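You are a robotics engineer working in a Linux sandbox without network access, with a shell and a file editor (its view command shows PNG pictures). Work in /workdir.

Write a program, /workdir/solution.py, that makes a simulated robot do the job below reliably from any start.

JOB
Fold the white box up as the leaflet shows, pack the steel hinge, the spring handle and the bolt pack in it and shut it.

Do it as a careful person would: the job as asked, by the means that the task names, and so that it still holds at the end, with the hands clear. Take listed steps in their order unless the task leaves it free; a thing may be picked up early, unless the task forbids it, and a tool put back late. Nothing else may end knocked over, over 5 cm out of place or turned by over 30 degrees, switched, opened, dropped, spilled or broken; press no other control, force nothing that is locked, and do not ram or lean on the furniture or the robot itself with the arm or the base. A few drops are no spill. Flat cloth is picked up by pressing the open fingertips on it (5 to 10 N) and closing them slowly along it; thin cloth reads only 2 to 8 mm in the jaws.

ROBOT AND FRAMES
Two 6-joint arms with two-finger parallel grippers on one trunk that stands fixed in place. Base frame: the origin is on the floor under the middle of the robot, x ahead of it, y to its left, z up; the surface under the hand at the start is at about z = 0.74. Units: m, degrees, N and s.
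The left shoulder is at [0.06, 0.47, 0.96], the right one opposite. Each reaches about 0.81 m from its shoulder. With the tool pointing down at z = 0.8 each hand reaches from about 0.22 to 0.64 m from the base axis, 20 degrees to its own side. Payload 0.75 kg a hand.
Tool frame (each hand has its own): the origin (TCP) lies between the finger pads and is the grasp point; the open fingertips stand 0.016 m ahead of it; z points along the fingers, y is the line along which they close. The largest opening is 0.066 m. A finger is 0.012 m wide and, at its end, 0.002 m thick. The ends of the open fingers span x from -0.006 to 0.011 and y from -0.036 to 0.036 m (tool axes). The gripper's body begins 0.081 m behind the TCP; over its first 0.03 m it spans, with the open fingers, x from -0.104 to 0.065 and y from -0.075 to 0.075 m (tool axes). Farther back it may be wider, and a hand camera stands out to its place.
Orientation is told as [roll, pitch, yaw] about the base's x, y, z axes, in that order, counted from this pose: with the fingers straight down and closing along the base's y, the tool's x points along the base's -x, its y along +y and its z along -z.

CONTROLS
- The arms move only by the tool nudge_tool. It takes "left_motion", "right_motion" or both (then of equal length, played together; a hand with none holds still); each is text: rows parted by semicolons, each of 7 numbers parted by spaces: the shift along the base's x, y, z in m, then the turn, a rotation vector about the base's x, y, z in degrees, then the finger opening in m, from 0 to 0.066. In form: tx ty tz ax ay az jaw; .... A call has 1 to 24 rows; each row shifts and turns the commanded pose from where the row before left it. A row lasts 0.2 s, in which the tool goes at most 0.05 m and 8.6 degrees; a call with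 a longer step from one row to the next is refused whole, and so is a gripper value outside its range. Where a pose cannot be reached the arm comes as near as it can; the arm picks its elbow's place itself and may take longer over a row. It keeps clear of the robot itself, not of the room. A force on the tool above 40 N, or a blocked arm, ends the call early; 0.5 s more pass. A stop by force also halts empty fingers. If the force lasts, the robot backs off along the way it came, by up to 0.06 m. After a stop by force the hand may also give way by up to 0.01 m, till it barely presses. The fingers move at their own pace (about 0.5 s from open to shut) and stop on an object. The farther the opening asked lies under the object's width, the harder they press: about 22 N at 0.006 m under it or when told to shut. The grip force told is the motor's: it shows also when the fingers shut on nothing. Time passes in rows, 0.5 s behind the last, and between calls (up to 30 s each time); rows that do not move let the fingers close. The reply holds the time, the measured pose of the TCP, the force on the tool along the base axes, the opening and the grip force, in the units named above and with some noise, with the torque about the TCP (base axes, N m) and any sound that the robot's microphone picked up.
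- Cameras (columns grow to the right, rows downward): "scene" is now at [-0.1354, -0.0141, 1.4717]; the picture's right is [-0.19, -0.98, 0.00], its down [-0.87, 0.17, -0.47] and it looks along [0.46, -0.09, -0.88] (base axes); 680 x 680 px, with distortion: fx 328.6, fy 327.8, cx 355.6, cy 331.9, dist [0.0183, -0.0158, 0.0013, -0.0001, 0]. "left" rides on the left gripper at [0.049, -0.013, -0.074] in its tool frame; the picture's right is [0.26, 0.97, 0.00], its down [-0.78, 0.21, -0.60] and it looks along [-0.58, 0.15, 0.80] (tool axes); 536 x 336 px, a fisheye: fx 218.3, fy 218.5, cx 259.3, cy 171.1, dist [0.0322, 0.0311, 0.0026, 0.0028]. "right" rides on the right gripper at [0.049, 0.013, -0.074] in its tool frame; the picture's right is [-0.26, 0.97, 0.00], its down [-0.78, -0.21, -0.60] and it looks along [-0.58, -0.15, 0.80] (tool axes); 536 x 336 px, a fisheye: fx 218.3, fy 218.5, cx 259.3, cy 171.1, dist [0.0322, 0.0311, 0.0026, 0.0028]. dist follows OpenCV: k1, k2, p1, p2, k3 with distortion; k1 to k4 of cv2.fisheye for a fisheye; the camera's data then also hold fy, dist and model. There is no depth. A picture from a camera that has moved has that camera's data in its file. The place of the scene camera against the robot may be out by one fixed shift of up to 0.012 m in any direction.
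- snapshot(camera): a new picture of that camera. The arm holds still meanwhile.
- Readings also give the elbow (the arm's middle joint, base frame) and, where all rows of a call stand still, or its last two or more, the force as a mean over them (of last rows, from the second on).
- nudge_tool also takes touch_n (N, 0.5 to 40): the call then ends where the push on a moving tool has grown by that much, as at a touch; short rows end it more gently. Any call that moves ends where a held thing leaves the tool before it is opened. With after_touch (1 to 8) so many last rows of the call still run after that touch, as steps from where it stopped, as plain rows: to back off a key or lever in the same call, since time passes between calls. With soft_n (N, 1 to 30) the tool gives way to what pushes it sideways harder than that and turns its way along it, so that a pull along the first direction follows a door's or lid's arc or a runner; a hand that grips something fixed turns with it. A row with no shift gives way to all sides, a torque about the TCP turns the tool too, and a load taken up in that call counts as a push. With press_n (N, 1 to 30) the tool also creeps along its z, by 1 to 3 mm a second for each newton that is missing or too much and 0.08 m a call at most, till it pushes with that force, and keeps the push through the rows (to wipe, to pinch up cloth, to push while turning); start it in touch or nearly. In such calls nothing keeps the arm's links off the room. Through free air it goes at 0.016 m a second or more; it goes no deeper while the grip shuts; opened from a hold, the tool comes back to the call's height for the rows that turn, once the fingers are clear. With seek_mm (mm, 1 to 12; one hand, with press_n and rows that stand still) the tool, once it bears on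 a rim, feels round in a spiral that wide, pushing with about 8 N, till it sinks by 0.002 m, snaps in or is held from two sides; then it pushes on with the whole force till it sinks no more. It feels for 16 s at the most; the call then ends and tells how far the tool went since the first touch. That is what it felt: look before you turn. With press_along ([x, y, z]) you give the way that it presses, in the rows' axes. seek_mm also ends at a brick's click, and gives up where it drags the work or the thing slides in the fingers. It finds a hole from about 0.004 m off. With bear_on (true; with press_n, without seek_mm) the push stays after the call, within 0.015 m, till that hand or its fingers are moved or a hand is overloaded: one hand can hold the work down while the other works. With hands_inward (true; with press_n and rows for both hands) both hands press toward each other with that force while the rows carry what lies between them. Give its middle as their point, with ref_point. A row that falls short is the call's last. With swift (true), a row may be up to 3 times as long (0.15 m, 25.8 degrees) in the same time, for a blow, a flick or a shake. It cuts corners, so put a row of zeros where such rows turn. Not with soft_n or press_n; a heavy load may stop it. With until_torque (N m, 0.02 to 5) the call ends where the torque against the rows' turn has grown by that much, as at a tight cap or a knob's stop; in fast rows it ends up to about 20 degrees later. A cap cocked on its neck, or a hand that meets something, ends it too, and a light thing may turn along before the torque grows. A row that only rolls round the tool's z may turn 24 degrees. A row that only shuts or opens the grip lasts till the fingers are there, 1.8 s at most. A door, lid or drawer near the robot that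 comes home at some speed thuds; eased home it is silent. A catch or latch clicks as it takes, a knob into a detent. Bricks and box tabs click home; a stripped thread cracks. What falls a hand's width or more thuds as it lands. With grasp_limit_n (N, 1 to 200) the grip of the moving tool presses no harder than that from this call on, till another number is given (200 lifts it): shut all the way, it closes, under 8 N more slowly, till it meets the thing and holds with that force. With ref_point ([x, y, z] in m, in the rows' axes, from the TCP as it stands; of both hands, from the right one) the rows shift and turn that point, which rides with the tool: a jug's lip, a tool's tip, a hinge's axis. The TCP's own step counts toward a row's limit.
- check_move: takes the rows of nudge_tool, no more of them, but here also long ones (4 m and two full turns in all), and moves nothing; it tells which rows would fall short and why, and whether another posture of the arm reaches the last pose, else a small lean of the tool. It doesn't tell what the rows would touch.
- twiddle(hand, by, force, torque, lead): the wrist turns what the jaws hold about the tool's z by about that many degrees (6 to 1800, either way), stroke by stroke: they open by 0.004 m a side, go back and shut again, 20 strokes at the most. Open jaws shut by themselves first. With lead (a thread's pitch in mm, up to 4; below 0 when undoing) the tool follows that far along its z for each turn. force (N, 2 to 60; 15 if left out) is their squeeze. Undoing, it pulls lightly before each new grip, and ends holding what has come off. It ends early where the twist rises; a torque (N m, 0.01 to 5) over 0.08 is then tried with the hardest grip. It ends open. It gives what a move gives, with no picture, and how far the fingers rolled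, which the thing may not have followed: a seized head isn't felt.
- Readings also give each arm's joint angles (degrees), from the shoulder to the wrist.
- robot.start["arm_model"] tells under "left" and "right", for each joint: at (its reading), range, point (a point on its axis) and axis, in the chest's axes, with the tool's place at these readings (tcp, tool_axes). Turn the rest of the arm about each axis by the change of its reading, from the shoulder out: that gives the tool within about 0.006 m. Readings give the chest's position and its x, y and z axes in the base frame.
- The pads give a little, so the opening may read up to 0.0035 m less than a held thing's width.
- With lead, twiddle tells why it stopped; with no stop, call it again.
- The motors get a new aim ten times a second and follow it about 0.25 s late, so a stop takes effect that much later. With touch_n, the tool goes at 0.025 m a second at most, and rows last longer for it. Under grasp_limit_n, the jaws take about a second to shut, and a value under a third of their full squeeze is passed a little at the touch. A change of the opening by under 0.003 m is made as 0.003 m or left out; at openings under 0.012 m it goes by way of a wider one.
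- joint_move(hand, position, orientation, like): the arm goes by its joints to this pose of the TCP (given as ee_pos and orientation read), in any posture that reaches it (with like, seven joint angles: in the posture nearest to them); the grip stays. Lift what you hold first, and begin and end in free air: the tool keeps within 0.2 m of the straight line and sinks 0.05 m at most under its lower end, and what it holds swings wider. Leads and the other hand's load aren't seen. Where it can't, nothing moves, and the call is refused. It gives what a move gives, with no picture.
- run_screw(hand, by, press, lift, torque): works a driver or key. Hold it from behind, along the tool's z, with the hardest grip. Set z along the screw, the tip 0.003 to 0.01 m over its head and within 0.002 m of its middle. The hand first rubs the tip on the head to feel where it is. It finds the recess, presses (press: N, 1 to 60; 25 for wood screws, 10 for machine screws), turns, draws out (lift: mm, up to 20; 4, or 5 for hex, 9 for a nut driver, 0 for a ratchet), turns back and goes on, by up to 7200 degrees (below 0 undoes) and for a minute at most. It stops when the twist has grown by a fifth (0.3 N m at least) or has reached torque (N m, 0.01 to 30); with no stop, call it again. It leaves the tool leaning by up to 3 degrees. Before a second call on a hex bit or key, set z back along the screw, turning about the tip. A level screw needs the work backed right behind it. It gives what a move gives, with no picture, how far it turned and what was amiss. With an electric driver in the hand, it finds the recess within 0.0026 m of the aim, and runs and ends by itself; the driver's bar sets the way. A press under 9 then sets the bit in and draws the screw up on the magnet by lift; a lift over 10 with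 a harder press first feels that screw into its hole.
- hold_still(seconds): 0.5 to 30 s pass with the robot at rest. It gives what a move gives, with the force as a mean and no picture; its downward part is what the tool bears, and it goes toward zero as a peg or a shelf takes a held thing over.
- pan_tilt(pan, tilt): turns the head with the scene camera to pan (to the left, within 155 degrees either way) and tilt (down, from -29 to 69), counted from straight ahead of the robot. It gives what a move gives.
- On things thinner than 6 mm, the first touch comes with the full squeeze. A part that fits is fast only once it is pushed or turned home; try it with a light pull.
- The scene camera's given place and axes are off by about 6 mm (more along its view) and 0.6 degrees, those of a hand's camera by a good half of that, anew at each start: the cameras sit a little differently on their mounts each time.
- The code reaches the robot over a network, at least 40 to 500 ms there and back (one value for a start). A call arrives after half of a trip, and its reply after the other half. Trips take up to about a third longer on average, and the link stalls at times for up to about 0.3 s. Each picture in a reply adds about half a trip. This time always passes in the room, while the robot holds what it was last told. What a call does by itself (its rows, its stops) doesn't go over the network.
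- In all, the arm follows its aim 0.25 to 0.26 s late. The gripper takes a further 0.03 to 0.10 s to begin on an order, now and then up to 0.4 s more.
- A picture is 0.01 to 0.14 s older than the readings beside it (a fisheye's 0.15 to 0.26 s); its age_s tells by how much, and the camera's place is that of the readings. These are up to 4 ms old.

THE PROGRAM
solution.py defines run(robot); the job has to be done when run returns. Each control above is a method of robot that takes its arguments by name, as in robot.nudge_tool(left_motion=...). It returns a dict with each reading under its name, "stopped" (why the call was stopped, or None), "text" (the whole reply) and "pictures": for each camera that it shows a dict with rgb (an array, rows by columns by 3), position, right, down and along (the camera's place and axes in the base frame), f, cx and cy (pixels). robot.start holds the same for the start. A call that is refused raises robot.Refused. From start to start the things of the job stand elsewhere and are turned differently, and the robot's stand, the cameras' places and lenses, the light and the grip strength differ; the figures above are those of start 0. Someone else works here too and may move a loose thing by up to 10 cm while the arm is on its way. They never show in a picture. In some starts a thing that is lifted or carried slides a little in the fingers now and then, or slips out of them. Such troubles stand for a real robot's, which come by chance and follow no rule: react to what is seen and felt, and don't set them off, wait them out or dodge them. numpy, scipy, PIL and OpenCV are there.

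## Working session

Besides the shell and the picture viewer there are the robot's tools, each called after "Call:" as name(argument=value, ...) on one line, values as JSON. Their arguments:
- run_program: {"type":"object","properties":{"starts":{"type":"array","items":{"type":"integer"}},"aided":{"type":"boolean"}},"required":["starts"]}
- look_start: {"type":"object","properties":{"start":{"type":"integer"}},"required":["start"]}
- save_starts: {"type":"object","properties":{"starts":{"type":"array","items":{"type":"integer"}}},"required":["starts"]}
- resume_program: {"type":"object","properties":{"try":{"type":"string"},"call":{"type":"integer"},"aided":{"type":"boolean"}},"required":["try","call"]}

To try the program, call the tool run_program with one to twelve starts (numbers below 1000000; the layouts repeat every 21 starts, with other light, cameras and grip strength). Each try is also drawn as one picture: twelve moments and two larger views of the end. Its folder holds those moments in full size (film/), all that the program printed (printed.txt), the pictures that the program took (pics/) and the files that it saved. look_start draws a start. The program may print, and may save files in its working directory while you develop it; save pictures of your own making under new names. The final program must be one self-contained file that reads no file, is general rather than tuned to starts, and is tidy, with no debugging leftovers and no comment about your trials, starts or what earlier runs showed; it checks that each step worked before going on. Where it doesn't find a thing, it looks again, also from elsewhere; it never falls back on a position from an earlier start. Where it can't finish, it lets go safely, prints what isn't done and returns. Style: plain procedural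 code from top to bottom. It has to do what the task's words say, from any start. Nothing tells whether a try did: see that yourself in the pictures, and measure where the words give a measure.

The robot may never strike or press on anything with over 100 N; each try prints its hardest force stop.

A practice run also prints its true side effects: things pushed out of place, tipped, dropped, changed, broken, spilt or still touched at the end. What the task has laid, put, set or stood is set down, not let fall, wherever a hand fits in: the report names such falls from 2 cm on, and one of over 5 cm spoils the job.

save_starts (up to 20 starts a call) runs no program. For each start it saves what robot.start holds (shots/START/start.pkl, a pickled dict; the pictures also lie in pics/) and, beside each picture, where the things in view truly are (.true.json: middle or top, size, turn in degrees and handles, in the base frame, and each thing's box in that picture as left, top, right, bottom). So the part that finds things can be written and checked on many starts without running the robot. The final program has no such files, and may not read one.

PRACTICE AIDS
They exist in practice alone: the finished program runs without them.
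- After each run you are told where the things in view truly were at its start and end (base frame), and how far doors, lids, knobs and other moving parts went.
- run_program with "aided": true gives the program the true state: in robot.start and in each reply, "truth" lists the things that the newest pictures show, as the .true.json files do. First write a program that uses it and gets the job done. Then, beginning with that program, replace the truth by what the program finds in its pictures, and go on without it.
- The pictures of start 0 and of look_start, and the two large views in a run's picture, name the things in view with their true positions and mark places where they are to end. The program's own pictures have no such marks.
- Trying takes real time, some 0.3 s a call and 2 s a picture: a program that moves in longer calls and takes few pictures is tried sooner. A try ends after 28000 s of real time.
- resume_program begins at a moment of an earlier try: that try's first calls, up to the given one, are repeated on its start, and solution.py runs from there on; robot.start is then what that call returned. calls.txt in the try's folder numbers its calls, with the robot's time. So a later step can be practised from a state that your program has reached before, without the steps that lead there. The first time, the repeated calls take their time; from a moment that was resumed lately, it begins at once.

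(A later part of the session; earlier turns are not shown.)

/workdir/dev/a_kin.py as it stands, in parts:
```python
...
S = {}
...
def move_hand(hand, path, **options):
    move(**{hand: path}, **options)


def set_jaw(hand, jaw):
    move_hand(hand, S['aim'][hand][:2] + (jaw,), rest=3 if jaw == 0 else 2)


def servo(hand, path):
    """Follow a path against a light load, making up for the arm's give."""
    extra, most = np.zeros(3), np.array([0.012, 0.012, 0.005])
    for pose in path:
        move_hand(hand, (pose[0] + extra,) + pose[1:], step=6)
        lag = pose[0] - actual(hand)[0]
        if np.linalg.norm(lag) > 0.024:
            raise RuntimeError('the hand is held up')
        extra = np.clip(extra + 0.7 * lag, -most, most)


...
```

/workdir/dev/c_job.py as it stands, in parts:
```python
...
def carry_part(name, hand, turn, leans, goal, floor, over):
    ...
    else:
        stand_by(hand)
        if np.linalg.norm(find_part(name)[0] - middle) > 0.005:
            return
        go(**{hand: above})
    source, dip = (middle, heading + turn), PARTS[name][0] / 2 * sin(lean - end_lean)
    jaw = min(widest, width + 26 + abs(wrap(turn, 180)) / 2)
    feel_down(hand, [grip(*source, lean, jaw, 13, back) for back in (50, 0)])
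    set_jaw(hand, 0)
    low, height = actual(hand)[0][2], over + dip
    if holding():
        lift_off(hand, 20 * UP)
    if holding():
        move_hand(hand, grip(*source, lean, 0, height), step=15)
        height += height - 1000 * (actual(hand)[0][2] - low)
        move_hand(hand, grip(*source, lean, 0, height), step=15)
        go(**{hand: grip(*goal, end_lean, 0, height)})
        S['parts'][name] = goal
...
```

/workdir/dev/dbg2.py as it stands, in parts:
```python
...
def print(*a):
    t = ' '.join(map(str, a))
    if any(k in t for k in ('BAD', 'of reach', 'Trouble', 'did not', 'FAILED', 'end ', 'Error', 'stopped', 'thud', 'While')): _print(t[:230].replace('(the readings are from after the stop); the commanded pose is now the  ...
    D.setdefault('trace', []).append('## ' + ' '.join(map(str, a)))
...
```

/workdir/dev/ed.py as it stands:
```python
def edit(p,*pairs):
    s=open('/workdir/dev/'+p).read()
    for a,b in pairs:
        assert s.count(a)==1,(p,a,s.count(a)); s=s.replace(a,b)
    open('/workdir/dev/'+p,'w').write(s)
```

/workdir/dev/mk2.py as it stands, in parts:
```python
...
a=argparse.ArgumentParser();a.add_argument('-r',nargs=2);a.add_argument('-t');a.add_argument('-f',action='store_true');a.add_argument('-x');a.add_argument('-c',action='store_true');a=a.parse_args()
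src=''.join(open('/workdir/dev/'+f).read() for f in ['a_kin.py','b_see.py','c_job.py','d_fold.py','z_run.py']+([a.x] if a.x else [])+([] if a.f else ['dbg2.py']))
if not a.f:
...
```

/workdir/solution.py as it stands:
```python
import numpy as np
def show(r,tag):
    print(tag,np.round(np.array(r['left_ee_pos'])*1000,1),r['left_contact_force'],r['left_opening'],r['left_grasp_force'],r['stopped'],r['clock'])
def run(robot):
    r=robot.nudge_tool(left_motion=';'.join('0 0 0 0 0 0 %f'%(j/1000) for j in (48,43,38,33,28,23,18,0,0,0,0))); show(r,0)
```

```bash
cd /workdir/dev; python3 - <<'E'
from ed import edit
edit('a_kin.py',
("""def servo(hand, path):
""","""def shut_gently(hand, width):
    \"\"\"Close on a thing by small steps, for a quick stroke along the table jolts the arm.\"\"\"
    tcp, axes, jaw = S['aim'][hand]
    move_hand(hand, [(tcp, axes, gap) for gap in (*np.arange(jaw - 5, width - 4, -5), 0)], rest=3)


def servo(hand, path):
"""))
edit('c_job.py',
("""    set_jaw(hand, 0)
    low, height = actual""","""    shut_gently(hand, width)
    low, height = actual"""))
E
./mk2.py -f; diff /tmp/solution_090.py ../solution.py; awk 'length>120' ../solution.py; python3 -c "
for s in (1376,1399,1422,1445,1468,1491,1514,1537,1560,1583,1606): print(s,s%21,end='; ')"
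```

```text
332a333,338
> def shut_gently(hand, width):
>     """Close on a thing by small steps, for a quick stroke along the table jolts the arm."""
>     tcp, axes, jaw = S['aim'][hand]
>     move_hand(hand, [(tcp, axes, gap) for gap in (*np.arange(jaw - 5, width - 4, -5), 0)], rest=3)
> 
> 
1083c1089
<     set_jaw(hand, 0)
---
>     shut_gently(hand, width)
1356c1362
<     """Pinch an ear from above and swing it in, well past its place; a back one farther, lest it jam the back wall."""
---
>     """Pinch an ear from above, swing it in well past its place, and bring it back."""
1358c1364
<     radius, last = (27, 149) if end == 'front' else (36, 156)
---
>     radius, last, final = (27, 149, 85) if end == 'front' else (36, 156, 96)
1371c1377
<     move_hand(hand, [pinch(angle) for angle in np.linspace(last, 85, 5)], step=10)
---
>     move_hand(hand, [pinch(angle) for angle in np.linspace(last, final, 5)], step=10)
1373c1379
<     move_hand(hand, pinch(85, 25, 90), step=20)
---
>     move_hand(hand, pinch(final, 25, 90), step=20)
1377,1378c1383,1385
<     ears = {side: f'{side} {end} ear' for side in SIDES}
<     if standing(*ears.values()):
---
>     """A back ear has to stand square, or it jams the back wall."""
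>     ears, enough = {side: f'{side} {end} ear' for side in SIDES}, 55 if end == 'front' else 82
>     if standing(*ears.values(), above=enough):
1384c1391
<         if S['folds'][ear] <= 55:
---
>         if S['folds'][ear] <= enough:
1388c1395
<     return standing(*ears.values())
---
>     return standing(*ears.values(), above=enough)
1376 11; 1399 13; 1422 15; 1445 17; 1468 19; 1491 0; 1514 2; 1537 4; 1560 6; 1583 8; 1606 10; 
```

Call:
run_program(starts=[1326,1376,1399,1422,1445,1468,1491,1514,1537,1560,1583,1606])

```text
start 1326: the program ran to its end; ended at 979 s after 439 calls; force stops 0; side effects: none; picture: runs/096_start1326/film.png
truly, at the start (base frame, m): white box middle [0.341, -0.291, 0.741], turned 134.0 degrees; steel hinge middle [0.477, 0.04, 0.749], turned -159.0 degrees; white box inside top [0.34, -0.292, 0.743], turned 134.0 degrees; spring handle middle [0.52, -0.04, 0.752], turned -131.0 degrees; bolt pack middle [0.642, -0.121, 0.75], turned -121.0 degrees; leaflet middle [0.585, -0.447, 0.873], turned -141.0 degrees; white box left side middle [0.42, -0.373, 0.741], turned to -0.0 degrees (shut 90.0, open 0.0); white box left front ear middle [0.497, -0.298, 0.741], turned to -0.0 degrees (shut 90.0, open 0.0); white box front wall middle [0.419, -0.216, 0.741], turned to -0.0 degrees (shut 90.0, open 0.0); white box left back ear middle [0.342, -0.447, 0.741], turned to 0.0 degrees (shut 90.0, open 0.0); white box wall top middle [0.441, -0.195, 0.741], turned to -0.0 degrees (shut 90.0, open 0.0); white box back wall middle [0.263, -0.366, 0.741], turned to -0.0 degrees (shut 90.0, open 0.0); white box inner wall middle [0.462, -0.175, 0.741], turned to -0.0 degrees (shut 90.0, open 0.0); white box right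 front ear middle [0.341, -0.135, 0.741], turned to -0.0 degrees (shut 90.0, open 0.0); white box right side middle [0.263, -0.209, 0.741], turned to -0.0 degrees (shut 90.0, open 0.0); white box left lid wing middle [0.257, -0.514, 0.741], turned to 0.0 degrees (shut 90.0, open 0.0)
truly, at the end (base frame, m): white box middle [0.394, 0.018, 0.741], turned 166.0 degrees; steel hinge middle [0.435, 0.038, 0.752], turned 76.0 degrees; white box wall top middle [0.413, 0.094, 0.795], turned to 84.3 degrees (shut 90.0, open 0.0); white box front wall middle [0.413, 0.097, 0.768], turned to 89.5 degrees (shut 90.0, open 0.0); white box inner wall middle [0.412, 0.09, 0.769], turned to 94.9 degrees (shut 90.0, open 0.0); leaflet middle [0.585, -0.447, 0.873], turned -141.0 degrees; white box right lid wing middle [0.313, 0.036, 0.774], turned to 87.9 degrees (shut 90.0, open 0.0); white box right side middle [0.31, 0.038, 0.768], turned to 89.2 degrees (shut 90.0, open 0.0); white box lid middle [0.393, 0.013, 0.794], turned to 89.8 degrees (shut 90.0, open 0.0); white box back wall middle [0.375, -0.061, 0.768], turned to 90.4 degrees (shut 90.0, open 0.0); white box left side middle [0.478, -0.003, 0.768], turned to 89.2 degrees (shut 90.0, open 0.0)
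truly, parts that move: white box left side turns from 90 (shut) to 0 (open) degrees: -0 at the start, -0 to 138.6 on the way, 89.2 at the end; white box left front ear turns from 90 (shut) to 0 (open) degrees: -0 at the start, -8.1 to 145.4 on the way, 89.6 at the end; white box front wall turns from 90 (shut) to 0 (open) degrees: -0 at the start, -0 to 90.5 on the way, 89.5 at the end; white box left back ear turns from 90 (shut) to 0 (open) degrees: 0 at the start, -8.1 to 150.8 on the way, 90.1 at the end; white box wall top turns from 90 (shut) to 0 (open) degrees: -0 at the start, -0 to 101.7 on the way, 84.3 at the end; white box back wall turns from 90 (shut) to 0 (open) degrees: -0 at the start, -0.5 to 90.5 on the way, 90.4 at the end; white box inner wall turns from 90 (shut) to 0 (open) degrees: -0 at the start, -0 to 109.9 on the way, 94.9 at the end; white box right front ear turns from 90 (shut) to 0 (open) degrees: -0 at the start, -11 to 140.4 on the way, 89.6 at the end
The box is folded, packed and shut.

start 1376: the program ran to its end; ended at 1008 s after 461 calls; force stops 0; side effects: none; picture: runs/096_start1376/film.png
truly, at the start (base frame, m): white box middle [0.403, -0.241, 0.741], turned 127.0 degrees; steel hinge middle [0.481, 0.034, 0.749], turned -133.0 degrees; white box inside top [0.402, -0.242, 0.743], turned 127.0 degrees; spring handle middle [0.573, 0.019, 0.752], turned -152.0 degrees; bolt pack middle [0.631, -0.068, 0.75], turned -112.0 degrees; white box left side middle [0.471, -0.332, 0.741], turned to -0.0 degrees (shut 90.0, open 0.0); white box back wall middle [0.317, -0.306, 0.741], turned to -0.0 degrees (shut 90.0, open 0.0); white box left back ear middle [0.385, -0.396, 0.741], turned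 to 0.0 degrees (shut 90.0, open 0.0); white box front wall middle [0.49, -0.176, 0.741], turned to -0.0 degrees (shut 90.0, open 0.0); white box left front ear middle [0.557, -0.267, 0.741], turned to -0.0 degrees (shut 90.0, open 0.0); leaflet middle [0.609, -0.446, 0.873], turned -142.0 degrees; white box right side middle [0.335, -0.151, 0.741], turned to -0.0 degrees (shut 90.0, open 0.0); white box wall top middle [0.514, -0.158, 0.741], turned to -0.0 degrees (shut 90.0, open 0.0); white box right back ear middle [0.249, -0.215, 0.741], turned to 0.0 degrees (shut 90.0, open 0.0); white box inner wall middle [0.537, -0.141, 0.741], turned to -0.0 degrees (shut 90.0, open 0.0); white box right front ear middle [0.422, -0.086, 0.741], turned to -0.0 degrees (shut 90.0, open 0.0)
truly, at the end (base frame, m): white box middle [0.405, 0.039, 0.741], turned 167.0 degrees; steel hinge middle [0.445, 0.058, 0.752], turned -103.0 degrees; white box inside top [0.404, 0.037, 0.743], turned 167.0 degrees; white box right front ear middle [0.366, 0.128, 0.768], turned to 89.6 degrees (shut 90.0, open 0.0); white box wall top middle [0.422, 0.115, 0.795], turned to 83.2 degrees (shut 90.0, open 0.0); white box front wall middle [0.423, 0.119, 0.768], turned to 89.5 degrees (shut 90.0, open 0.0); white box inner wall middle [0.421, 0.112, 0.769], turned to 96.0 degrees (shut 90.0, open 0.0); white box right lid wing middle [0.323, 0.055, 0.774], turned to 87.9 degrees (shut 90.0, open 0.0); white box right side middle [0.32, 0.058, 0.768], turned to 89.2 degrees (shut 90.0, open 0.0); white box lid middle [0.403, 0.034, 0.794], turned to 90.3 degrees (shut 90.0, open 0.0); leaflet middle [0.609, -0.446, 0.873], turned -142.0 degrees; white box left side middle [0.489, 0.019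, 0.768], turned to 89.2 degrees (shut 90.0, open 0.0); white box back wall middle [0.386, -0.041, 0.768], turned to 89.7 degrees (shut 90.0, open 0.0); white box left back ear middle [0.443, -0.05, 0.768], turned to 89.9 degrees (shut 90.0, open 0.0)
truly, parts that move: white box left side turns from 90 (shut) to 0 (open) degrees: -0 at the start, -0 to 137.9 on the way, 89.2 at the end; white box back wall turns from 90 (shut) to 0 (open) degrees: -0 at the start, -0.4 to 90.5 on the way, 89.7 at the end; white box left back ear turns from 90 (shut) to 0 (open) degrees: 0 at the start, -6.6 to 150.4 on the way, 89.9 at the end; white box front wall turns from 90 (shut) to 0 (open) degrees: -0 at the start, -0 to 91.6 on the way, 89.5 at the end; white box left front ear turns from 90 (shut) to 0 (open) degrees: -0 at the start, -6.6 to 145.2 on the way, 89.6 at the end; white box right side turns from 90 (shut) to 0 (open) degrees: -0 at the start, -3.9 to 139.8 on the way, 89.2 at the end; white box wall top turns from 90 (shut) to 0 (open) degrees: -0 at the start, -0 to 102.4 on the way, 83.2 at the end; white box right back ear turns from 90 (shut) to 0 (open) degrees: 0 at the start, -10.5 to 152.5 on the way, 88.5 at the end
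The box is folded, packed and shut.

start 1399: the program ran to its end; ended at 972 s after 414 calls; force stops 0; side effects: none; picture: runs/096_start1399/film.png
truly, at the start (base frame, m): white box middle [0.306, -0.181, 0.741], turned 146.0 degrees; steel hinge middle [0.471, 0.1, 0.749], turned -127.0 degrees; white box inside top [0.306, -0.183, 0.743], turned 146.0 degrees; spring handle middle [0.54, -0.042, 0.752], turned -137.0 degrees; bolt pack middle [0.58, -0.179, 0.75], turned -117.0 degrees; white box left side middle [0.4, -0.244, 0.741], turned to -0.0 degrees (shut 90.0, open 0.0); white box left back ear middle [0.34, -0.334, 0.741], turned to 0.0 degrees (shut 90.0, open 0.0); white box inner wall middle [0.4, -0.042, 0.741], turned to -0.0 degrees (shut 90.0, open 0.0); white box right front ear middle [0.272, -0.029, 0.741], turned to -0.0 degrees (shut 90.0, open 0.0); leaflet middle [0.605, -0.413, 0.873], turned -136.0 degrees; white box wall top middle [0.383, -0.067, 0.741], turned to -0.0 degrees (shut 90.0, open 0.0); white box left front ear middle [0.46, -0.155, 0.741], turned to -0.0 degrees (shut 90.0, open 0.0); white box front wall middle [0.367, -0.091, 0.741], turned to -0.0 degrees (shut 90.0, open 0.0); white box back wall middle [0.246, -0.271, 0.741], turned to -0.0 degrees (shut 90.0, open 0.0); white box left lid wing middle [0.272, -0.417, 0.741], turned to 0.0 degrees (shut 90.0, open 0.0); white box right side middle [0.212, -0.118, 0.741], turned to -0.0 degrees (shut 90.0, open 0.0)
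truly, at the end (base frame, m): white box middle [0.402, 0.016, 0.741], turned 163.0 degrees; steel hinge middle [0.597, 0.212, 0.749], turned 154.0 degrees; white box inside top [0.401, 0.015, 0.743], turned 163.0 degrees; spring handle middle [0.456, -0.219, 0.752], turned -154.0 degrees; bolt pack middle [0.58, -0.179, 0.75], turned -117.0 degrees; white box lid flap middle [0.329, -0.227, 0.866], turned to 70.3 degrees (shut 90.0, open 0.0); white box lid middle [0.346, -0.171, 0.803], turned to 11.1 degrees (shut 90.0, open 0.0); white box left lid wing middle [0.436, -0.19, 0.82], turned to 60.9 degrees (shut 90.0, open 0.0); white box right front ear middle [0.369, 0.108, 0.768], turned to 89.6 degrees (shut 90.0, open 0.0); white box right lid wing middle [0.259, -0.138, 0.82], turned to 58.4 degrees (shut 90.0, open 0.0); white box wall top middle [0.424, 0.092, 0.795], turned to 82.9 degrees (shut 90.0, open 0.0); white box front wall middle [0.425, 0.095, 0.768], turned to 89.5 degrees (shut 90.0, open 0.0); white box inner wall middle [0.423, 0.088, 0.769], turned to 96.3 degrees (shut 90.0, open 0.0); white box right side middle [0.318, 0.041, 0.768], turned to 89.3 degrees (shut 90.0, open 0.0); leaflet middle [0.605, -0.413, 0.873], turned -136.0 degrees; white box back wall middle [0.371, -0.086, 0.751], turned to 22.0 degrees (shut 90.0, open 0.0)
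truly, parts that move: white box left side turns from 90 (shut) to 0 (open) degrees: -0 at the start, -0 to 138.3 on the way, 89.2 at the end; white box left back ear turns from 90 (shut) to 0 (open) degrees: 0 at the start, -7.5 to 152.1 on the way, 89.9 at the end; white box inner wall turns from 90 (shut) to 0 (open) degrees: -0 at the start, -0 to 100.4 on the way, 96.3 at the end; white box right front ear turns from 90 (shut) to 0 (open) degrees: -0 at the start, -10.4 to 137.6 on the way, 89.6 at the end; white box wall top turns from 90 (shut) to 0 (open) degrees: -0 at the start, -0 to 102.1 on the way, 82.9 at the end; white box left front ear turns from 90 (shut) to 0 (open) degrees: -0 at the start, -7.6 to 145.3 on the way, 89.6 at the end; white box front wall turns from 90 (shut) to 0 (open) degrees: -0 at the start, -0 to 90.6 on the way, 89.5 at the end; white box back wall turns from 90 (shut) to 0 (open) degrees: -0 at the start, -0.5 to 42.7 on the way, 22 at the end
Trouble in pack: the spring handle was not found
It did not yet work to pack the parts.
Trouble in pack: the spring handle was not found
It did not yet work to pack the parts.
Trouble in pack: the spring handle was not found
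It did not yet work to pack the parts.
Not done: pack the parts; tuck the wings in; tuck the flap in; press the lid shut

start 1422: the program ran to its end; ended at 980 s after 428 calls; force stops 0; side effects: none; picture: runs/096_start1422/film.png
truly, at the start (base frame, m): white box middle [0.365, -0.189, 0.741], turned 171.0 degrees; steel hinge middle [0.476, 0.032, 0.749], turned -109.0 degrees; white box inside top [0.365, -0.191, 0.743], turned 171.0 degrees; spring handle middle [0.551, -0.003, 0.752], turned -130.0 degrees; bolt pack middle [0.621, -0.157, 0.75], turned -126.0 degrees; white box inner wall middle [0.391, -0.024, 0.741], turned to -0.0 degrees (shut 90.0, open 0.0); white box wall top middle [0.387, -0.053, 0.741], turned to -0.0 degrees (shut 90.0, open 0.0); white box front wall middle [0.382, -0.082, 0.741], turned to -0.0 degrees (shut 90.0, open 0.0); white box right front ear middle [0.27, -0.066, 0.741], turned to -0.0 degrees (shut 90.0, open 0.0); white box back wall middle [0.349, -0.296, 0.741], turned to -0.0 degrees (shut 90.0, open 0.0); white box left back ear middle [0.461, -0.313, 0.741], turned to 0.0 degrees (shut 90.0, open 0.0); white box lid middle [0.333, -0.398, 0.741], turned to 0.0 degrees (shut 90.0, open 0.0); white box left lid wing middle [0.434, -0.417, 0.741], turned to 0.0 degrees (shut 90.0, open 0.0); white box left side middle [0.477, -0.207, 0.741], turned to -0.0 degrees (shut 90.0, open 0.0); white box left front ear middle [0.494, -0.1, 0.741], turned to -0.0 degrees (shut 90.0, open 0.0); leaflet middle [0.511, -0.545, 0.873], turned -130.0 degrees
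truly, at the end (base frame, m): white box middle [0.397, 0.02, 0.741], turned 167.0 degrees; steel hinge middle [0.437, 0.033, 0.752], turned -103.0 degrees; spring handle middle [0.387, -0.015, 0.755], turned -13.0 degrees; bolt pack middle [0.374, 0.045, 0.753], turned -103.0 degrees; white box right front ear middle [0.359, 0.109, 0.768], turned to 89.6 degrees (shut 90.0, open 0.0); white box wall top middle [0.415, 0.096, 0.795], turned to 84.5 degrees (shut 90.0, open 0.0); leaflet middle [0.511, -0.545, 0.873], turned -130.0 degrees; white box front wall middle [0.416, 0.099, 0.768], turned to 89.5 degrees (shut 90.0, open 0.0); white box inner wall middle [0.414, 0.092, 0.769], turned to 94.7 degrees (shut 90.0, open 0.0); white box right lid wing middle [0.316, 0.037, 0.773], turned to 88.0 degrees (shut 90.0, open 0.0); white box right side middle [0.313, 0.039, 0.768], turned to 89.3 degrees (shut 90.0, open 0.0); white box lid middle [0.396, 0.015, 0.793], turned to 90.6 degrees (shut 90.0, open 0.0); white box back wall middle [0.379, -0.06, 0.768], turned to 90.3 degrees (shut 90.0, open 0.0); white box left side middle [0.482, 0.0, 0.768], turned to 89.3 degrees (shut 90.0, open 0.0)
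truly, parts that move: white box inner wall turns from 90 (shut) to 0 (open) degrees: -0 at the start, -0 to 111 on the way, 94.7 at the end; white box wall top turns from 90 (shut) to 0 (open) degrees: -0 at the start, -0 to 102.8 on the way, 84.5 at the end; white box front wall turns from 90 (shut) to 0 (open) degrees: -0 at the start, -0 to 90.5 on the way, 89.5 at the end; white box right front ear turns from 90 (shut) to 0 (open) degrees: -0 at the start, -14.5 to 137.8 on the way, 89.6 at the end; white box back wall turns from 90 (shut) to 0 (open) degrees: -0 at the start, -0.5 to 90.5 on the way, 90.3 at the end; white box left back ear turns from 90 (shut) to 0 (open) degrees: 0 at the start, -5.6 to 150.3 on the way, 90.4 at the end; white box lid turns from 90 (shut) to 0 (open) degrees: 0 at the start, -0.6 to 90.6 on the way, 90.6 at the end; white box left lid wing turns from 90 (shut) to 0 (open) degrees: 0 at the start, 0 to 111.8 on the way, 87.2 at the end
The box is folded, packed and shut.

start 1445: the program ran to its end; ended at 1085 s after 474 calls; force stops 0; side effects: none; picture: runs/096_start1445/film.png
truly, at the start (base frame, m): white box middle [0.395, -0.26, 0.741], turned 108.0 degrees; steel hinge middle [0.455, 0.042, 0.749], turned -127.0 degrees; white box inside top [0.393, -0.26, 0.743], turned 108.0 degrees; spring handle middle [0.555, 0.004, 0.752], turned -116.0 degrees; bolt pack middle [0.621, -0.114, 0.75], turned -130.0 degrees; white box back wall middle [0.292, -0.294, 0.741], turned to -0.0 degrees (shut 90.0, open 0.0); white box right side middle [0.36, -0.152, 0.741], turned to -0.0 degrees (shut 90.0, open 0.0); white box right back ear middle [0.258, -0.186, 0.741], turned to 0.0 degrees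 (shut 90.0, open 0.0); white box right front ear middle [0.462, -0.119, 0.741], turned to -0.0 degrees (shut 90.0, open 0.0); white box front wall middle [0.498, -0.226, 0.741], turned to -0.0 degrees (shut 90.0, open 0.0); white box left side middle [0.43, -0.367, 0.741], turned to -0.0 degrees (shut 90.0, open 0.0); white box left back ear middle [0.328, -0.401, 0.741], turned to 0.0 degrees (shut 90.0, open 0.0); white box lid middle [0.194, -0.326, 0.741], turned to 0.0 degrees (shut 90.0, open 0.0); white box wall top middle [0.526, -0.217, 0.741], turned to -0.0 degrees (shut 90.0, open 0.0); white box right lid wing middle [0.159, -0.229, 0.741], turned to 0.0 degrees (shut 90.0, open 0.0); white box left front ear middle [0.532, -0.334, 0.741], turned to -0.0 degrees (shut 90.0, open 0.0)
truly, at the end (base frame, m): white box middle [0.408, 0.029, 0.741], turned 168.0 degrees; steel hinge middle [0.449, 0.044, 0.752], turned -102.0 degrees; spring handle middle [0.404, -0.006, 0.755], turned -12.0 degrees; white box right front ear middle [0.369, 0.118, 0.768], turned to 89.6 degrees (shut 90.0, open 0.0); white box wall top middle [0.425, 0.106, 0.795], turned to 82.5 degrees (shut 90.0, open 0.0); white box front wall middle [0.426, 0.109, 0.768], turned to 89.5 degrees (shut 90.0, open 0.0); white box inner wall middle [0.424, 0.102, 0.769], turned to 96.6 degrees (shut 90.0, open 0.0); white box right lid wing middle [0.327, 0.045, 0.774], turned to 87.9 degrees (shut 90.0, open 0.0); white box right side middle [0.323, 0.048, 0.768], turned to 89.2 degrees (shut 90.0, open 0.0); leaflet middle [0.597, -0.469, 0.873], turned -141.0 degrees; white box lid middle [0.407, 0.024, 0.795], turned to 90.3 degrees (shut 90.0, open 0.0); white box left side middle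 [0.493, 0.011, 0.768], turned to 89.2 degrees (shut 90.0, open 0.0); white box back wall middle [0.391, -0.051, 0.768], turned to 89.6 degrees (shut 90.0, open 0.0); white box left back ear middle [0.448, -0.059, 0.768], turned to 90.3 degrees (shut 90.0, open 0.0)
truly, parts that move: white box back wall turns from 90 (shut) to 0 (open) degrees: -0 at the start, -0.7 to 90.5 on the way, 89.6 at the end; white box right side turns from 90 (shut) to 0 (open) degrees: -0 at the start, -2 to 139.2 on the way, 89.2 at the end; white box right back ear turns from 90 (shut) to 0 (open) degrees: 0 at the start, -9.3 to 149.6 on the way, 90 at the end; white box right front ear turns from 90 (shut) to 0 (open) degrees: -0 at the start, -9.4 to 138.8 on the way, 89.6 at the end; white box front wall turns from 90 (shut) to 0 (open) degrees: -0 at the start, -0 to 90.6 on the way, 89.5 at the end; white box left side turns from 90 (shut) to 0 (open) degrees: -0 at the start, -0 to 138.1 on the way, 89.2 at the end; white box left back ear turns from 90 (shut) to 0 (open) degrees: 0 at the start, -7.1 to 150.6 on the way, 90.3 at the end; white box lid turns from 90 (shut) to 0 (open) degrees: 0 at the start, -0.6 to 90.3 on the way, 90.3 at the end
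The box is folded, packed and shut.

start 1468: the program ran to its end; ended at 1033 s after 478 calls; force stops 0; side effects: none; picture: runs/096_start1468/film.png
truly, at the start (base frame, m): white box middle [0.409, -0.227, 0.741], turned 124.0 degrees; steel hinge middle [0.4, 0.058, 0.749], turned -146.0 degrees; white box inside top [0.407, -0.228, 0.743], turned 124.0 degrees; spring handle middle [0.502, -0.016, 0.752], turned -120.0 degrees; bolt pack middle [0.586, -0.038, 0.75], turned -92.0 degrees; white box right front ear middle [0.436, -0.074, 0.741], turned to -0.0 degrees (shut 90.0, open 0.0); white box left back ear middle [0.381, -0.381, 0.741], turned to 0.0 degrees (shut 90.0, open 0.0); leaflet middle [0.483, -0.544, 0.873], turned -144.0 degrees; white box back wall middle [0.318, -0.287, 0.741], turned to -0.0 degrees (shut 90.0, open 0.0); white box left side middle [0.471, -0.322, 0.741], turned to -0.0 degrees (shut 90.0, open 0.0); white box right side middle [0.346, -0.133, 0.741], turned to -0.0 degrees (shut 90.0, open 0.0); white box left lid wing middle [0.286, -0.431, 0.741], turned to 0.0 degrees (shut 90.0, open 0.0); white box lid middle [0.232, -0.344, 0.741], turned to 0.0 degrees (shut 90.0, open 0.0); white box right back ear middle [0.256, -0.193, 0.741], turned to 0.0 degrees (shut 90.0, open 0.0); white box left front ear middle [0.561, -0.262, 0.741], turned to -0.0 degrees (shut 90.0, open 0.0); white box right lid wing middle [0.173, -0.261, 0.741], turned to 0.0 degrees (shut 90.0, open 0.0)
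truly, at the end (base frame, m): steel hinge middle [0.439, 0.034, 0.752], turned -104.0 degrees; spring handle middle [0.385, -0.006, 0.755], turned -15.0 degrees; bolt pack middle [0.379, 0.05, 0.753], turned -104.0 degrees; leaflet middle [0.483, -0.544, 0.873], turned -144.0 degrees; white box wall top middle [0.421, 0.102, 0.795], turned to 83.7 degrees (shut 90.0, open 0.0); white box front wall middle [0.422, 0.105, 0.768], turned to 89.5 degrees (shut 90.0, open 0.0); white box inner wall middle [0.42, 0.099, 0.769], turned to 95.5 degrees (shut 90.0, open 0.0); white box right lid wing middle [0.322, 0.045, 0.774], turned to 87.9 degrees (shut 90.0, open 0.0); white box right side middle [0.318, 0.047, 0.768], turned to 89.3 degrees (shut 90.0, open 0.0); white box lid middle [0.401, 0.022, 0.794], turned to 90.1 degrees (shut 90.0, open 0.0); white box left side middle [0.486, 0.005, 0.768], turned to 89.3 degrees (shut 90.0, open 0.0); white box back wall middle [0.382, -0.053, 0.768], turned to 90.2 degrees (shut 90.0, open 0.0)
truly, parts that move: white box right front ear turns from 90 (shut) to 0 (open) degrees: -0 at the start, -7.4 to 137.9 on the way, 89.6 at the end; white box left back ear turns from 90 (shut) to 0 (open) degrees: 0 at the start, -9.5 to 150.6 on the way, 90.1 at the end; white box back wall turns from 90 (shut) to 0 (open) degrees: -0 at the start, -0.7 to 90.5 on the way, 90.2 at the end; white box left side turns from 90 (shut) to 0 (open) degrees: -0 at the start, -0 to 139.3 on the way, 89.3 at the end; white box right side turns from 90 (shut) to 0 (open) degrees: -0 at the start, -7.4 to 138.2 on the way, 89.3 at the end; white box left lid wing turns from 90 (shut) to 0 (open) degrees: 0 at the start, 0 to 111.1 on the way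, 87.2 at the end; white box lid turns from 90 (shut) to 0 (open) degrees: 0 at the start, -0.6 to 90.1 on the way, 90.1 at the end; white box right back ear turns from 90 (shut) to 0 (open) degrees: 0 at the start, -7.4 to 151.1 on the way, 90.1 at the end
The box is folded, packed and shut.

start 1491: the program ran to its end; ended at 1072 s after 445 calls; force stops 0; side effects: none; picture: runs/096_start1491/film.png
truly, at the start (base frame, m): white box middle [0.38, -0.182, 0.741], turned 129.0 degrees; steel hinge middle [0.465, 0.036, 0.749], turned -128.0 degrees; white box inside top [0.378, -0.183, 0.743], turned 129.0 degrees; spring handle middle [0.573, 0.006, 0.752], turned -145.0 degrees; bolt pack middle [0.629, -0.087, 0.75], turned -159.0 degrees; white box back wall middle [0.295, -0.249, 0.741], turned to -0.0 degrees (shut 90.0, open 0.0); white box left back ear middle [0.366, -0.337, 0.741], turned to 0.0 degrees (shut 90.0, open 0.0); white box right front ear middle [0.393, -0.026, 0.741], turned to -0.0 degrees (shut 90.0, open 0.0); white box left side middle [0.45, -0.27, 0.741], turned to -0.0 degrees (shut 90.0, open 0.0); white box right side middle [0.309, -0.093, 0.741], turned to -0.0 degrees (shut 90.0, open 0.0); white box right back ear middle [0.225, -0.16, 0.741], turned to 0.0 degrees (shut 90.0, open 0.0); white box lid middle [0.215, -0.313, 0.741], turned to 0.0 degrees (shut 90.0, open 0.0); white box left lid wing middle [0.276, -0.396, 0.741], turned to 0.0 degrees (shut 90.0, open 0.0); white box front wall middle [0.464, -0.114, 0.741], turned to -0.0 degrees (shut 90.0, open 0.0); white box left front ear middle [0.534, -0.203, 0.741], turned to -0.0 degrees (shut 90.0, open 0.0); white box right lid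 wing middle [0.148, -0.236, 0.741], turned to 0.0 degrees (shut 90.0, open 0.0)
truly, at the end (base frame, m): white box middle [0.396, 0.034, 0.741], turned 164.0 degrees; white box inside top [0.395, 0.033, 0.743], turned 164.0 degrees; bolt pack middle [0.375, 0.066, 0.753], turned -106.0 degrees; white box right front ear middle [0.363, 0.126, 0.768], turned to 89.6 degrees (shut 90.0, open 0.0); white box wall top middle [0.418, 0.11, 0.795], turned to 82.5 degrees (shut 90.0, open 0.0); leaflet middle [0.538, -0.493, 0.873], turned -141.0 degrees; white box front wall middle [0.419, 0.113, 0.768], turned to 89.5 degrees (shut 90.0, open 0.0); white box inner wall middle [0.417, 0.106, 0.769], turned to 96.7 degrees (shut 90.0, open 0.0); white box right side middle [0.313, 0.059, 0.768], turned to 89.4 degrees (shut 90.0, open 0.0); white box right lid wing middle [0.316, 0.055, 0.772], turned to 88.0 degrees (shut 90.0, open 0.0); white box left front ear middle [0.473, 0.093, 0.768], turned to 89.6 degrees (shut 90.0, open 0.0); white box lid middle [0.394, 0.029, 0.793], turned to 91.9 degrees (shut 90.0, open 0.0); white box right back ear middle [0.319, -0.024, 0.768], turned to 90.5 degrees (shut 90.0, open 0.0); white box left side middle [0.479, 0.01, 0.768], turned to 89.4 degrees (shut 90.0, open 0.0); white box back wall middle [0.373, -0.044, 0.768], turned to 89.5 degrees (shut 90.0, open 0.0); white box left back ear middle [0.429, -0.057, 0.768], turned to 90.5 degrees (shut 90.0, open 0.0)
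truly, parts that move: white box back wall turns from 90 (shut) to 0 (open) degrees: -0 at the start, -0.6 to 90.5 on the way, 89.5 at the end; white box left back ear turns from 90 (shut) to 0 (open) degrees: 0 at the start, -7.4 to 150.2 on the way, 90.5 at the end; white box right front ear turns from 90 (shut) to 0 (open) degrees: -0 at the start, -11.3 to 139.6 on the way, 89.6 at the end; white box left side turns from 90 (shut) to 0 (open) degrees: -0 at the start, -0 to 138.2 on the way, 89.4 at the end; white box right side turns from 90 (shut) to 0 (open) degrees: -0 at the start, -4.8 to 140.1 on the way, 89.4 at the end; white box right back ear turns from 90 (shut) to 0 (open) degrees: 0 at the start, -11.3 to 150.6 on the way, 90.5 at the end; white box lid turns from 90 (shut) to 0 (open) degrees: 0 at the start, -0.6 to 91.9 on the way, 91.9 at the end; white box left lid wing turns from 90 (shut) to 0 (open) degrees: 0 at the start, -0.2 to 110.9 on the way, 87 at the end
The box is folded, packed and shut.

start 1514: the program ran to its end; ended at 985 s after 469 calls; force stops 0; side effects: none; picture: runs/096_start1514/film.png
truly, at the start (base frame, m): white box middle [0.26, -0.173, 0.741], turned 137.0 degrees; steel hinge middle [0.456, 0.068, 0.749], turned -119.0 degrees; white box inside top [0.259, -0.174, 0.743], turned 137.0 degrees; spring handle middle [0.527, 0.034, 0.752], turned -145.0 degrees; bolt pack middle [0.521, -0.081, 0.75], turned -112.0 degrees; white box left side middle [0.343, -0.25, 0.741], turned to -0.0 degrees (shut 90.0, open 0.0); white box left back ear middle [0.27, -0.329, 0.741], turned to 0.0 degrees (shut 90.0, open 0.0); leaflet middle [0.511, -0.518, 0.873], turned -139.0 degrees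; white box inner wall middle [0.374, -0.05, 0.741], turned to -0.0 degrees (shut 90.0, open 0.0); white box wall top middle [0.354, -0.072, 0.741], turned to -0.0 degrees (shut 90.0, open 0.0); white box right front ear middle [0.25, -0.017, 0.741], turned to -0.0 degrees (shut 90.0, open 0.0); white box left front ear middle [0.416, -0.171, 0.741], turned to -0.0 degrees (shut 90.0, open 0.0); white box front wall middle [0.334, -0.094, 0.741], turned to -0.0 degrees (shut 90.0, open 0.0); white box left lid wing middle [0.19, -0.4, 0.741], turned to 0.0 degrees (shut 90.0, open 0.0); white box back wall middle [0.187, -0.253, 0.741], turned to -0.0 degrees (shut 90.0, open 0.0); white box right side middle [0.177, -0.096, 0.741], turned to -0.0 degrees (shut 90.0, open 0.0)
truly, at the end (base frame, m): white box middle [0.403, 0.027, 0.741], turned 168.0 degrees; steel hinge middle [0.441, 0.048, 0.752], turned 78.0 degrees; white box right front ear middle [0.363, 0.116, 0.768], turned to 89.6 degrees (shut 90.0, open 0.0); leaflet middle [0.511, -0.518, 0.873], turned -139.0 degrees; white box wall top middle [0.419, 0.104, 0.795], turned to 83.8 degrees (shut 90.0, open 0.0); white box front wall middle [0.42, 0.107, 0.768], turned to 89.5 degrees (shut 90.0, open 0.0); white box inner wall middle [0.418, 0.1, 0.769], turned to 95.4 degrees (shut 90.0, open 0.0); white box right lid wing middle [0.321, 0.043, 0.773], turned to 88.0 degrees (shut 90.0, open 0.0); white box right side middle [0.318, 0.045, 0.768], turned to 89.5 degrees (shut 90.0, open 0.0); white box lid middle [0.402, 0.023, 0.793], turned to 90.4 degrees (shut 90.0, open 0.0); white box back wall middle [0.385, -0.052, 0.768], turned to 90.5 degrees (shut 90.0, open 0.0); white box left side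 middle [0.487, 0.009, 0.768], turned to 89.5 degrees (shut 90.0, open 0.0)
truly, parts that move: white box left side turns from 90 (shut) to 0 (open) degrees: -0 at the start, -0 to 138.6 on the way, 89.5 at the end; white box left back ear turns from 90 (shut) to 0 (open) degrees: 0 at the start, -8.2 to 149.6 on the way, 90 at the end; white box inner wall turns from 90 (shut) to 0 (open) degrees: -0 at the start, -0 to 108.9 on the way, 95.4 at the end; white box wall top turns from 90 (shut) to 0 (open) degrees: -0 at the start, -0 to 101.4 on the way, 83.8 at the end; white box right front ear turns from 90 (shut) to 0 (open) degrees: -0 at the start, -9.9 to 138.6 on the way, 89.6 at the end; white box left front ear turns from 90 (shut) to 0 (open) degrees: -0 at the start, -8.2 to 145.2 on the way, 89.6 at the end; white box front wall turns from 90 (shut) to 0 (open) degrees: -0 at the start, -0.5 to 90.6 on the way, 89.5 at the end; white box left lid wing turns from 90 (shut) to 0 (open) degrees: 0 at the start, 0 to 111.3 on the way, 87.6 at the end
The box is folded, packed and shut.

start 1537: the program ran to its end; ended at 1021 s after 481 calls; force stops 0; side effects: none; picture: runs/096_start1537/film.png
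truly, at the start (base frame, m): white box middle [0.332, -0.27, 0.741], turned 110.0 degrees; steel hinge middle [0.505, 0.082, 0.749], turned -147.0 degrees; white box inside top [0.33, -0.271, 0.743], turned 110.0 degrees; spring handle middle [0.381, 0.016, 0.752], turned -164.0 degrees; bolt pack middle [0.503, -0.056, 0.75], turned -135.0 degrees; white box back wall middle [0.23, -0.307, 0.741], turned to -0.0 degrees (shut 90.0, open 0.0); white box left side middle [0.37, -0.377, 0.741], turned to -0.0 degrees (shut 90.0, open 0.0); white box left back ear middle [0.269, -0.413, 0.741], turned to 0.0 degrees (shut 90.0, open 0.0); white box front wall middle [0.434, -0.234, 0.741], turned to -0.0 degrees (shut 90.0, open 0.0); white box right side middle [0.294, -0.164, 0.741], turned to -0.0 degrees (shut 90.0, open 0.0); white box left front ear middle [0.471, -0.34, 0.741], turned to -0.0 degrees (shut 90.0, open 0.0); white box right back ear middle [0.193, -0.2, 0.741], turned to 0.0 degrees (shut 90.0, open 0.0); white box lid middle [0.133, -0.342, 0.741], turned to 0.0 degrees (shut 90.0, open 0.0); white box left lid wing middle [0.164, -0.439, 0.741], turned to 0.0 degrees (shut 90.0, open 0.0); white box wall top middle [0.462, -0.224, 0.741], turned to -0.0 degrees (shut 90.0, open 0.0); leaflet middle [0.481, -0.535, 0.873], turned -131.0 degrees
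truly, at the end (base frame, m): white box middle [0.401, 0.021, 0.741], turned 165.0 degrees; steel hinge middle [0.442, 0.041, 0.752], turned 76.0 degrees; leaflet middle [0.481, -0.535, 0.873], turned -131.0 degrees; white box wall top middle [0.421, 0.097, 0.795], turned to 81.9 degrees (shut 90.0, open 0.0); white box front wall middle [0.422, 0.101, 0.768], turned to 89.5 degrees (shut 90.0, open 0.0); white box inner wall middle [0.42, 0.094, 0.769], turned to 97.3 degrees (shut 90.0, open 0.0); white box right lid wing middle [0.321, 0.041, 0.774], turned to 87.9 degrees (shut 90.0, open 0.0); white box right side middle [0.317, 0.044, 0.768], turned to 89.2 degrees (shut 90.0, open 0.0); white box lid middle [0.4, 0.017, 0.794], turned to 90.1 degrees (shut 90.0, open 0.0); white box back wall middle [0.38, -0.057, 0.768], turned to 90.1 degrees (shut 90.0, open 0.0); white box left side middle [0.485, -0.001, 0.768], turned to 89.2 degrees (shut 90.0, open 0.0)
truly, parts that move: white box back wall turns from 90 (shut) to 0 (open) degrees: -0 at the start, -0.5 to 90.5 on the way, 90.1 at the end; white box left side turns from 90 (shut) to 0 (open) degrees: -0 at the start, -0 to 137 on the way, 89.2 at the end; white box left back ear turns from 90 (shut) to 0 (open) degrees: 0 at the start, -4.9 to 150.4 on the way, 89.2 at the end; white box front wall turns from 90 (shut) to 0 (open) degrees: -0 at the start, -0 to 91.7 on the way, 89.5 at the end; white box right side turns from 90 (shut) to 0 (open) degrees: -0 at the start, -1.3 to 141.5 on the way, 89.2 at the end; white box left front ear turns from 90 (shut) to 0 (open) degrees: -0 at the start, -4.9 to 146 on the way, 89.6 at the end; white box right back ear turns from 90 (shut) to 0 (open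) degrees: 0 at the start, -14.1 to 151.1 on the way, 89.8 at the end; white box lid turns from 90 (shut) to 0 (open) degrees: 0 at the start, -0.6 to 90.1 on the way, 90.1 at the end
The box is folded, packed and shut.

start 1560: the program ran to its end; ended at 1060 s after 439 calls; force stops 0; side effects: none; picture: runs/096_start1560/film.png
truly, at the start (base frame, m): white box middle [0.354, -0.123, 0.741], turned 127.0 degrees; steel hinge middle [0.456, 0.101, 0.749], turned -140.0 degrees; white box inside top [0.352, -0.124, 0.743], turned 127.0 degrees; spring handle middle [0.555, 0.053, 0.752], turned -167.0 degrees; bolt pack middle [0.596, -0.177, 0.75], turned -115.0 degrees; white box left back ear middle [0.335, -0.278, 0.741], turned to 0.0 degrees (shut 90.0, open 0.0); white box left side middle [0.421, -0.214, 0.741], turned to -0.0 degrees (shut 90.0, open 0.0); white box right front ear middle [0.373, 0.032, 0.741], turned to -0.0 degrees (shut 90.0, open 0.0); white box back wall middle [0.267, -0.187, 0.741], turned to -0.0 degrees (shut 90.0, open 0.0); white box left lid wing middle [0.243, -0.333, 0.741], turned to 0.0 degrees (shut 90.0, open 0.0); white box right side middle [0.286, -0.032, 0.741], turned to -0.0 degrees (shut 90.0, open 0.0); white box lid middle [0.184, -0.249, 0.741], turned to 0.0 degrees (shut 90.0, open 0.0); white box left front ear middle [0.507, -0.149, 0.741], turned to -0.0 degrees (shut 90.0, open 0.0); white box front wall middle [0.441, -0.058, 0.741], turned to -0.0 degrees (shut 90.0, open 0.0); white box wall top middle [0.465, -0.04, 0.741], turned to -0.0 degrees (shut 90.0, open 0.0); white box right back ear middle [0.2, -0.096, 0.741], turned to 0.0 degrees (shut 90.0, open 0.0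)
truly, at the end (base frame, m): white box middle [0.408, 0.032, 0.741], turned 167.0 degrees; steel hinge middle [0.448, 0.049, 0.752], turned 77.0 degrees; white box right front ear middle [0.37, 0.121, 0.768], turned to 89.6 degrees (shut 90.0, open 0.0); white box wall top middle [0.426, 0.108, 0.795], turned to 83.7 degrees (shut 90.0, open 0.0); white box front wall middle [0.427, 0.111, 0.768], turned to 89.5 degrees (shut 90.0, open 0.0); leaflet middle [0.56, -0.476, 0.873], turned -134.0 degrees; white box inner wall middle [0.425, 0.104, 0.769], turned to 95.5 degrees (shut 90.0, open 0.0); white box right lid wing middle [0.327, 0.048, 0.774], turned to 87.9 degrees (shut 90.0, open 0.0); white box right side middle [0.323, 0.051, 0.768], turned to 89.2 degrees (shut 90.0, open 0.0); white box lid middle [0.407, 0.026, 0.794], turned to 90.8 degrees (shut 90.0, open 0.0); white box left side middle [0.493, 0.012, 0.768], turned to 89.2 degrees (shut 90.0, open 0.0); white box back wall middle [0.389, -0.048, 0.768], turned to 89.3 degrees (shut 90.0, open 0.0)
truly, parts that move: white box left back ear turns from 90 (shut) to 0 (open) degrees: 0 at the start, -8.5 to 151.5 on the way, 89.7 at the end; white box left side turns from 90 (shut) to 0 (open) degrees: -0 at the start, -0 to 138.8 on the way, 89.2 at the end; white box right front ear turns from 90 (shut) to 0 (open) degrees: -0 at the start, -7.2 to 136.9 on the way, 89.6 at the end; white box back wall turns from 90 (shut) to 0 (open) degrees: -0 at the start, -0.6 to 90.5 on the way, 89.3 at the end; white box left lid wing turns from 90 (shut) to 0 (open) degrees: 0 at the start, -0.2 to 111.1 on the way, 87.9 at the end; white box right side turns from 90 (shut) to 0 (open) degrees: -0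 at the start, -5.2 to 138.2 on the way, 89.2 at the end; white box lid turns from 90 (shut) to 0 (open) degrees: 0 at the start, -0.6 to 90.8 on the way, 90.8 at the end; white box left front ear turns from 90 (shut) to 0 (open) degrees: -0 at the start, -8.5 to 145.3 on the way, 89.6 at the end
The box is folded, packed and shut.

start 1583: the program ran to its end; ended at 983 s after 452 calls; force stops 0; side effects: none; picture: runs/096_start1583/film.png
truly, at the start (base frame, m): white box middle [0.338, -0.276, 0.741], turned 103.0 degrees; steel hinge middle [0.517, 0.076, 0.749], turned -129.0 degrees; white box inside top [0.336, -0.276, 0.743], turned 103.0 degrees; spring handle middle [0.555, -0.022, 0.752], turned -148.0 degrees; bolt pack middle [0.608, -0.114, 0.75], turned -102.0 degrees; leaflet middle [0.614, -0.398, 0.873], turned -128.0 degrees; white box left side middle [0.362, -0.386, 0.741], turned to -0.0 degrees (shut 90.0, open 0.0); white box left front ear middle [0.467, -0.363, 0.741], turned to -0.0 degrees (shut 90.0, open 0.0); white box front wall middle [0.443, -0.252, 0.741], turned to -0.0 degrees (shut 90.0, open 0.0); white box left back ear middle [0.257, -0.41, 0.741], turned to 0.0 degrees (shut 90.0, open 0.0); white box wall top middle [0.473, -0.246, 0.741], turned to -0.0 degrees (shut 90.0, open 0.0); white box right side middle [0.313, -0.165, 0.741], turned to -0.0 degrees (shut 90.0, open 0.0); white box inner wall middle [0.501, -0.239, 0.741], turned to -0.0 degrees (shut 90.0, open 0.0); white box back wall middle [0.232, -0.3, 0.741], turned to -0.0 degrees (shut 90.0, open 0.0); white box right front ear middle [0.418, -0.142, 0.741], turned to -0.0 degrees (shut 90.0, open 0.0); white box right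 back ear middle [0.208, -0.189, 0.741], turned to 0.0 degrees (shut 90.0, open 0.0)
truly, at the end (base frame, m): white box middle [0.405, 0.024, 0.741], turned 166.0 degrees; steel hinge middle [0.445, 0.04, 0.752], turned -104.0 degrees; spring handle middle [0.407, -0.011, 0.755], turned 168.0 degrees; white box right front ear middle [0.368, 0.114, 0.768], turned to 89.6 degrees (shut 90.0, open 0.0); white box wall top middle [0.424, 0.1, 0.795], turned to 84.7 degrees (shut 90.0, open 0.0); white box front wall middle [0.425, 0.104, 0.768], turned to 89.5 degrees (shut 90.0, open 0.0); white box inner wall middle [0.423, 0.097, 0.769], turned to 94.5 degrees (shut 90.0, open 0.0); white box right lid wing middle [0.325, 0.042, 0.773], turned to 88.0 degrees (shut 90.0, open 0.0); white box right side middle [0.321, 0.045, 0.768], turned to 89.6 degrees (shut 90.0, open 0.0); leaflet middle [0.614, -0.398, 0.873], turned -128.0 degrees; white box lid middle [0.404, 0.02, 0.793], turned to 90.6 degrees (shut 90.0, open 0.0); white box back wall middle [0.386, -0.055, 0.768], turned to 90.5 degrees (shut 90.0, open 0.0); white box left side middle [0.49, 0.003, 0.768], turned to 89.3 degrees (shut 90.0, open 0.0)
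truly, parts that move: white box left side turns from 90 (shut) to 0 (open) degrees: -0 at the start, -0 to 138 on the way, 89.3 at the end; white box left front ear turns from 90 (shut) to 0 (open) degrees: -0 at the start, -6.9 to 146.7 on the way, 89.6 at the end; white box front wall turns from 90 (shut) to 0 (open) degrees: -0 at the start, -0 to 90.6 on the way, 89.5 at the end; white box left back ear turns from 90 (shut) to 0 (open) degrees: 0 at the start, -6.8 to 150.7 on the way, 89.4 at the end; white box wall top turns from 90 (shut) to 0 (open) degrees: -0 at the start, -0 to 103.2 on the way, 84.7 at the end; white box right side turns from 90 (shut) to 0 (open) degrees: -0 at the start, -2.6 to 139.9 on the way, 89.6 at the end; white box inner wall turns from 90 (shut) to 0 (open) degrees: -0 at the start, -0 to 109.4 on the way, 94.5 at the end; white box back wall turns from 90 (shut) to 0 (open) degrees: -0 at the start, -0.6 to 90.5 on the way, 90.5 at the end
The box is folded, packed and shut.

start 1606: the program ran to its end; ended at 1017 s after 440 calls; force stops 0; side effects: none; picture: runs/096_start1606/film.png
truly, at the start (base frame, m): white box middle [0.354, -0.209, 0.741], turned 145.0 degrees; steel hinge middle [0.363, 0.011, 0.749], turned -115.0 degrees; white box inside top [0.353, -0.211, 0.743], turned 145.0 degrees; spring handle middle [0.484, 0.043, 0.752], turned -123.0 degrees; bolt pack middle [0.587, -0.056, 0.75], turned -158.0 degrees; white box left back ear middle [0.384, -0.362, 0.741], turned to 0.0 degrees (shut 90.0, open 0.0); white box left side middle [0.446, -0.275, 0.741], turned to -0.0 degrees (shut 90.0, open 0.0); white box right front ear middle [0.324, -0.056, 0.741], turned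 to -0.0 degrees (shut 90.0, open 0.0); leaflet middle [0.641, -0.421, 0.873], turned -134.0 degrees; white box back wall middle [0.291, -0.297, 0.741], turned to -0.0 degrees (shut 90.0, open 0.0); white box left lid wing middle [0.313, -0.443, 0.741], turned to 0.0 degrees (shut 90.0, open 0.0); white box inner wall middle [0.451, -0.073, 0.741], turned to -0.0 degrees (shut 90.0, open 0.0); white box wall top middle [0.434, -0.097, 0.741], turned to -0.0 degrees (shut 90.0, open 0.0); white box left front ear middle [0.508, -0.187, 0.741], turned to -0.0 degrees (shut 90.0, open 0.0); white box front wall middle [0.417, -0.121, 0.741], turned to -0.0 degrees (shut 90.0, open 0.0); white box lid middle [0.231, -0.381, 0.741], turned to 0.0 degrees (shut 90.0, open 0.0)
truly, at the end (base frame, m): white box middle [0.402, 0.025, 0.741], turned 167.0 degrees; steel hinge middle [0.44, 0.035, 0.752], turned 76.0 degrees; bolt pack middle [0.38, 0.05, 0.753], turned -103.0 degrees; white box right front ear middle [0.364, 0.114, 0.768], turned to 89.6 degrees (shut 90.0, open 0.0); white box wall top middle [0.42, 0.101, 0.795], turned to 84.3 degrees (shut 90.0, open 0.0); white box front wall middle [0.421, 0.104, 0.768], turned to 89.5 degrees (shut 90.0, open 0.0); white box inner wall middle [0.419, 0.097, 0.769], turned to 94.9 degrees (shut 90.0, open 0.0); white box right lid wing middle [0.321, 0.042, 0.774], turned to 87.9 degrees (shut 90.0, open 0.0); white box right side middle [0.318, 0.045, 0.768], turned to 89.2 degrees (shut 90.0, open 0.0); white box lid middle [0.401, 0.02, 0.794], turned to 90.0 degrees (shut 90.0, open 0.0); leaflet middle [0.641, -0.421, 0.873], turned -134.0 degrees; white box left side middle [0.487, 0.005, 0.768], turned to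 89.2 degrees (shut 90.0, open 0.0); white box back wall middle [0.383, -0.055, 0.768], turned to 90.2 degrees (shut 90.0, open 0.0)
truly, parts that move: white box left back ear turns from 90 (shut) to 0 (open) degrees: 0 at the start, -5.2 to 151 on the way, 89.6 at the end; white box left side turns from 90 (shut) to 0 (open) degrees: -0 at the start, -0 to 137.2 on the way, 89.2 at the end; white box right front ear turns from 90 (shut) to 0 (open) degrees: -0 at the start, -11.9 to 136.2 on the way, 89.6 at the end; white box back wall turns from 90 (shut) to 0 (open) degrees: -0 at the start, -0.8 to 90.5 on the way, 90.2 at the end; white box left lid wing turns from 90 (shut) to 0 (open) degrees: 0 at the start, -0.1 to 111.2 on the way, 87.3 at the end; white box inner wall turns from 90 (shut) to 0 (open) degrees: -0 at the start, -0 to 109.9 on the way, 94.9 at the end; white box wall top turns from 90 (shut) to 0 (open) degrees: -0 at the start, -0 to 100 on the way, 84.3 at the end; white box left front ear turns from 90 (shut) to 0 (open) degrees: -0 at the start, -5.2 to 144.8 on the way, 89.6 at the end
The box is folded, packed and shut.
```

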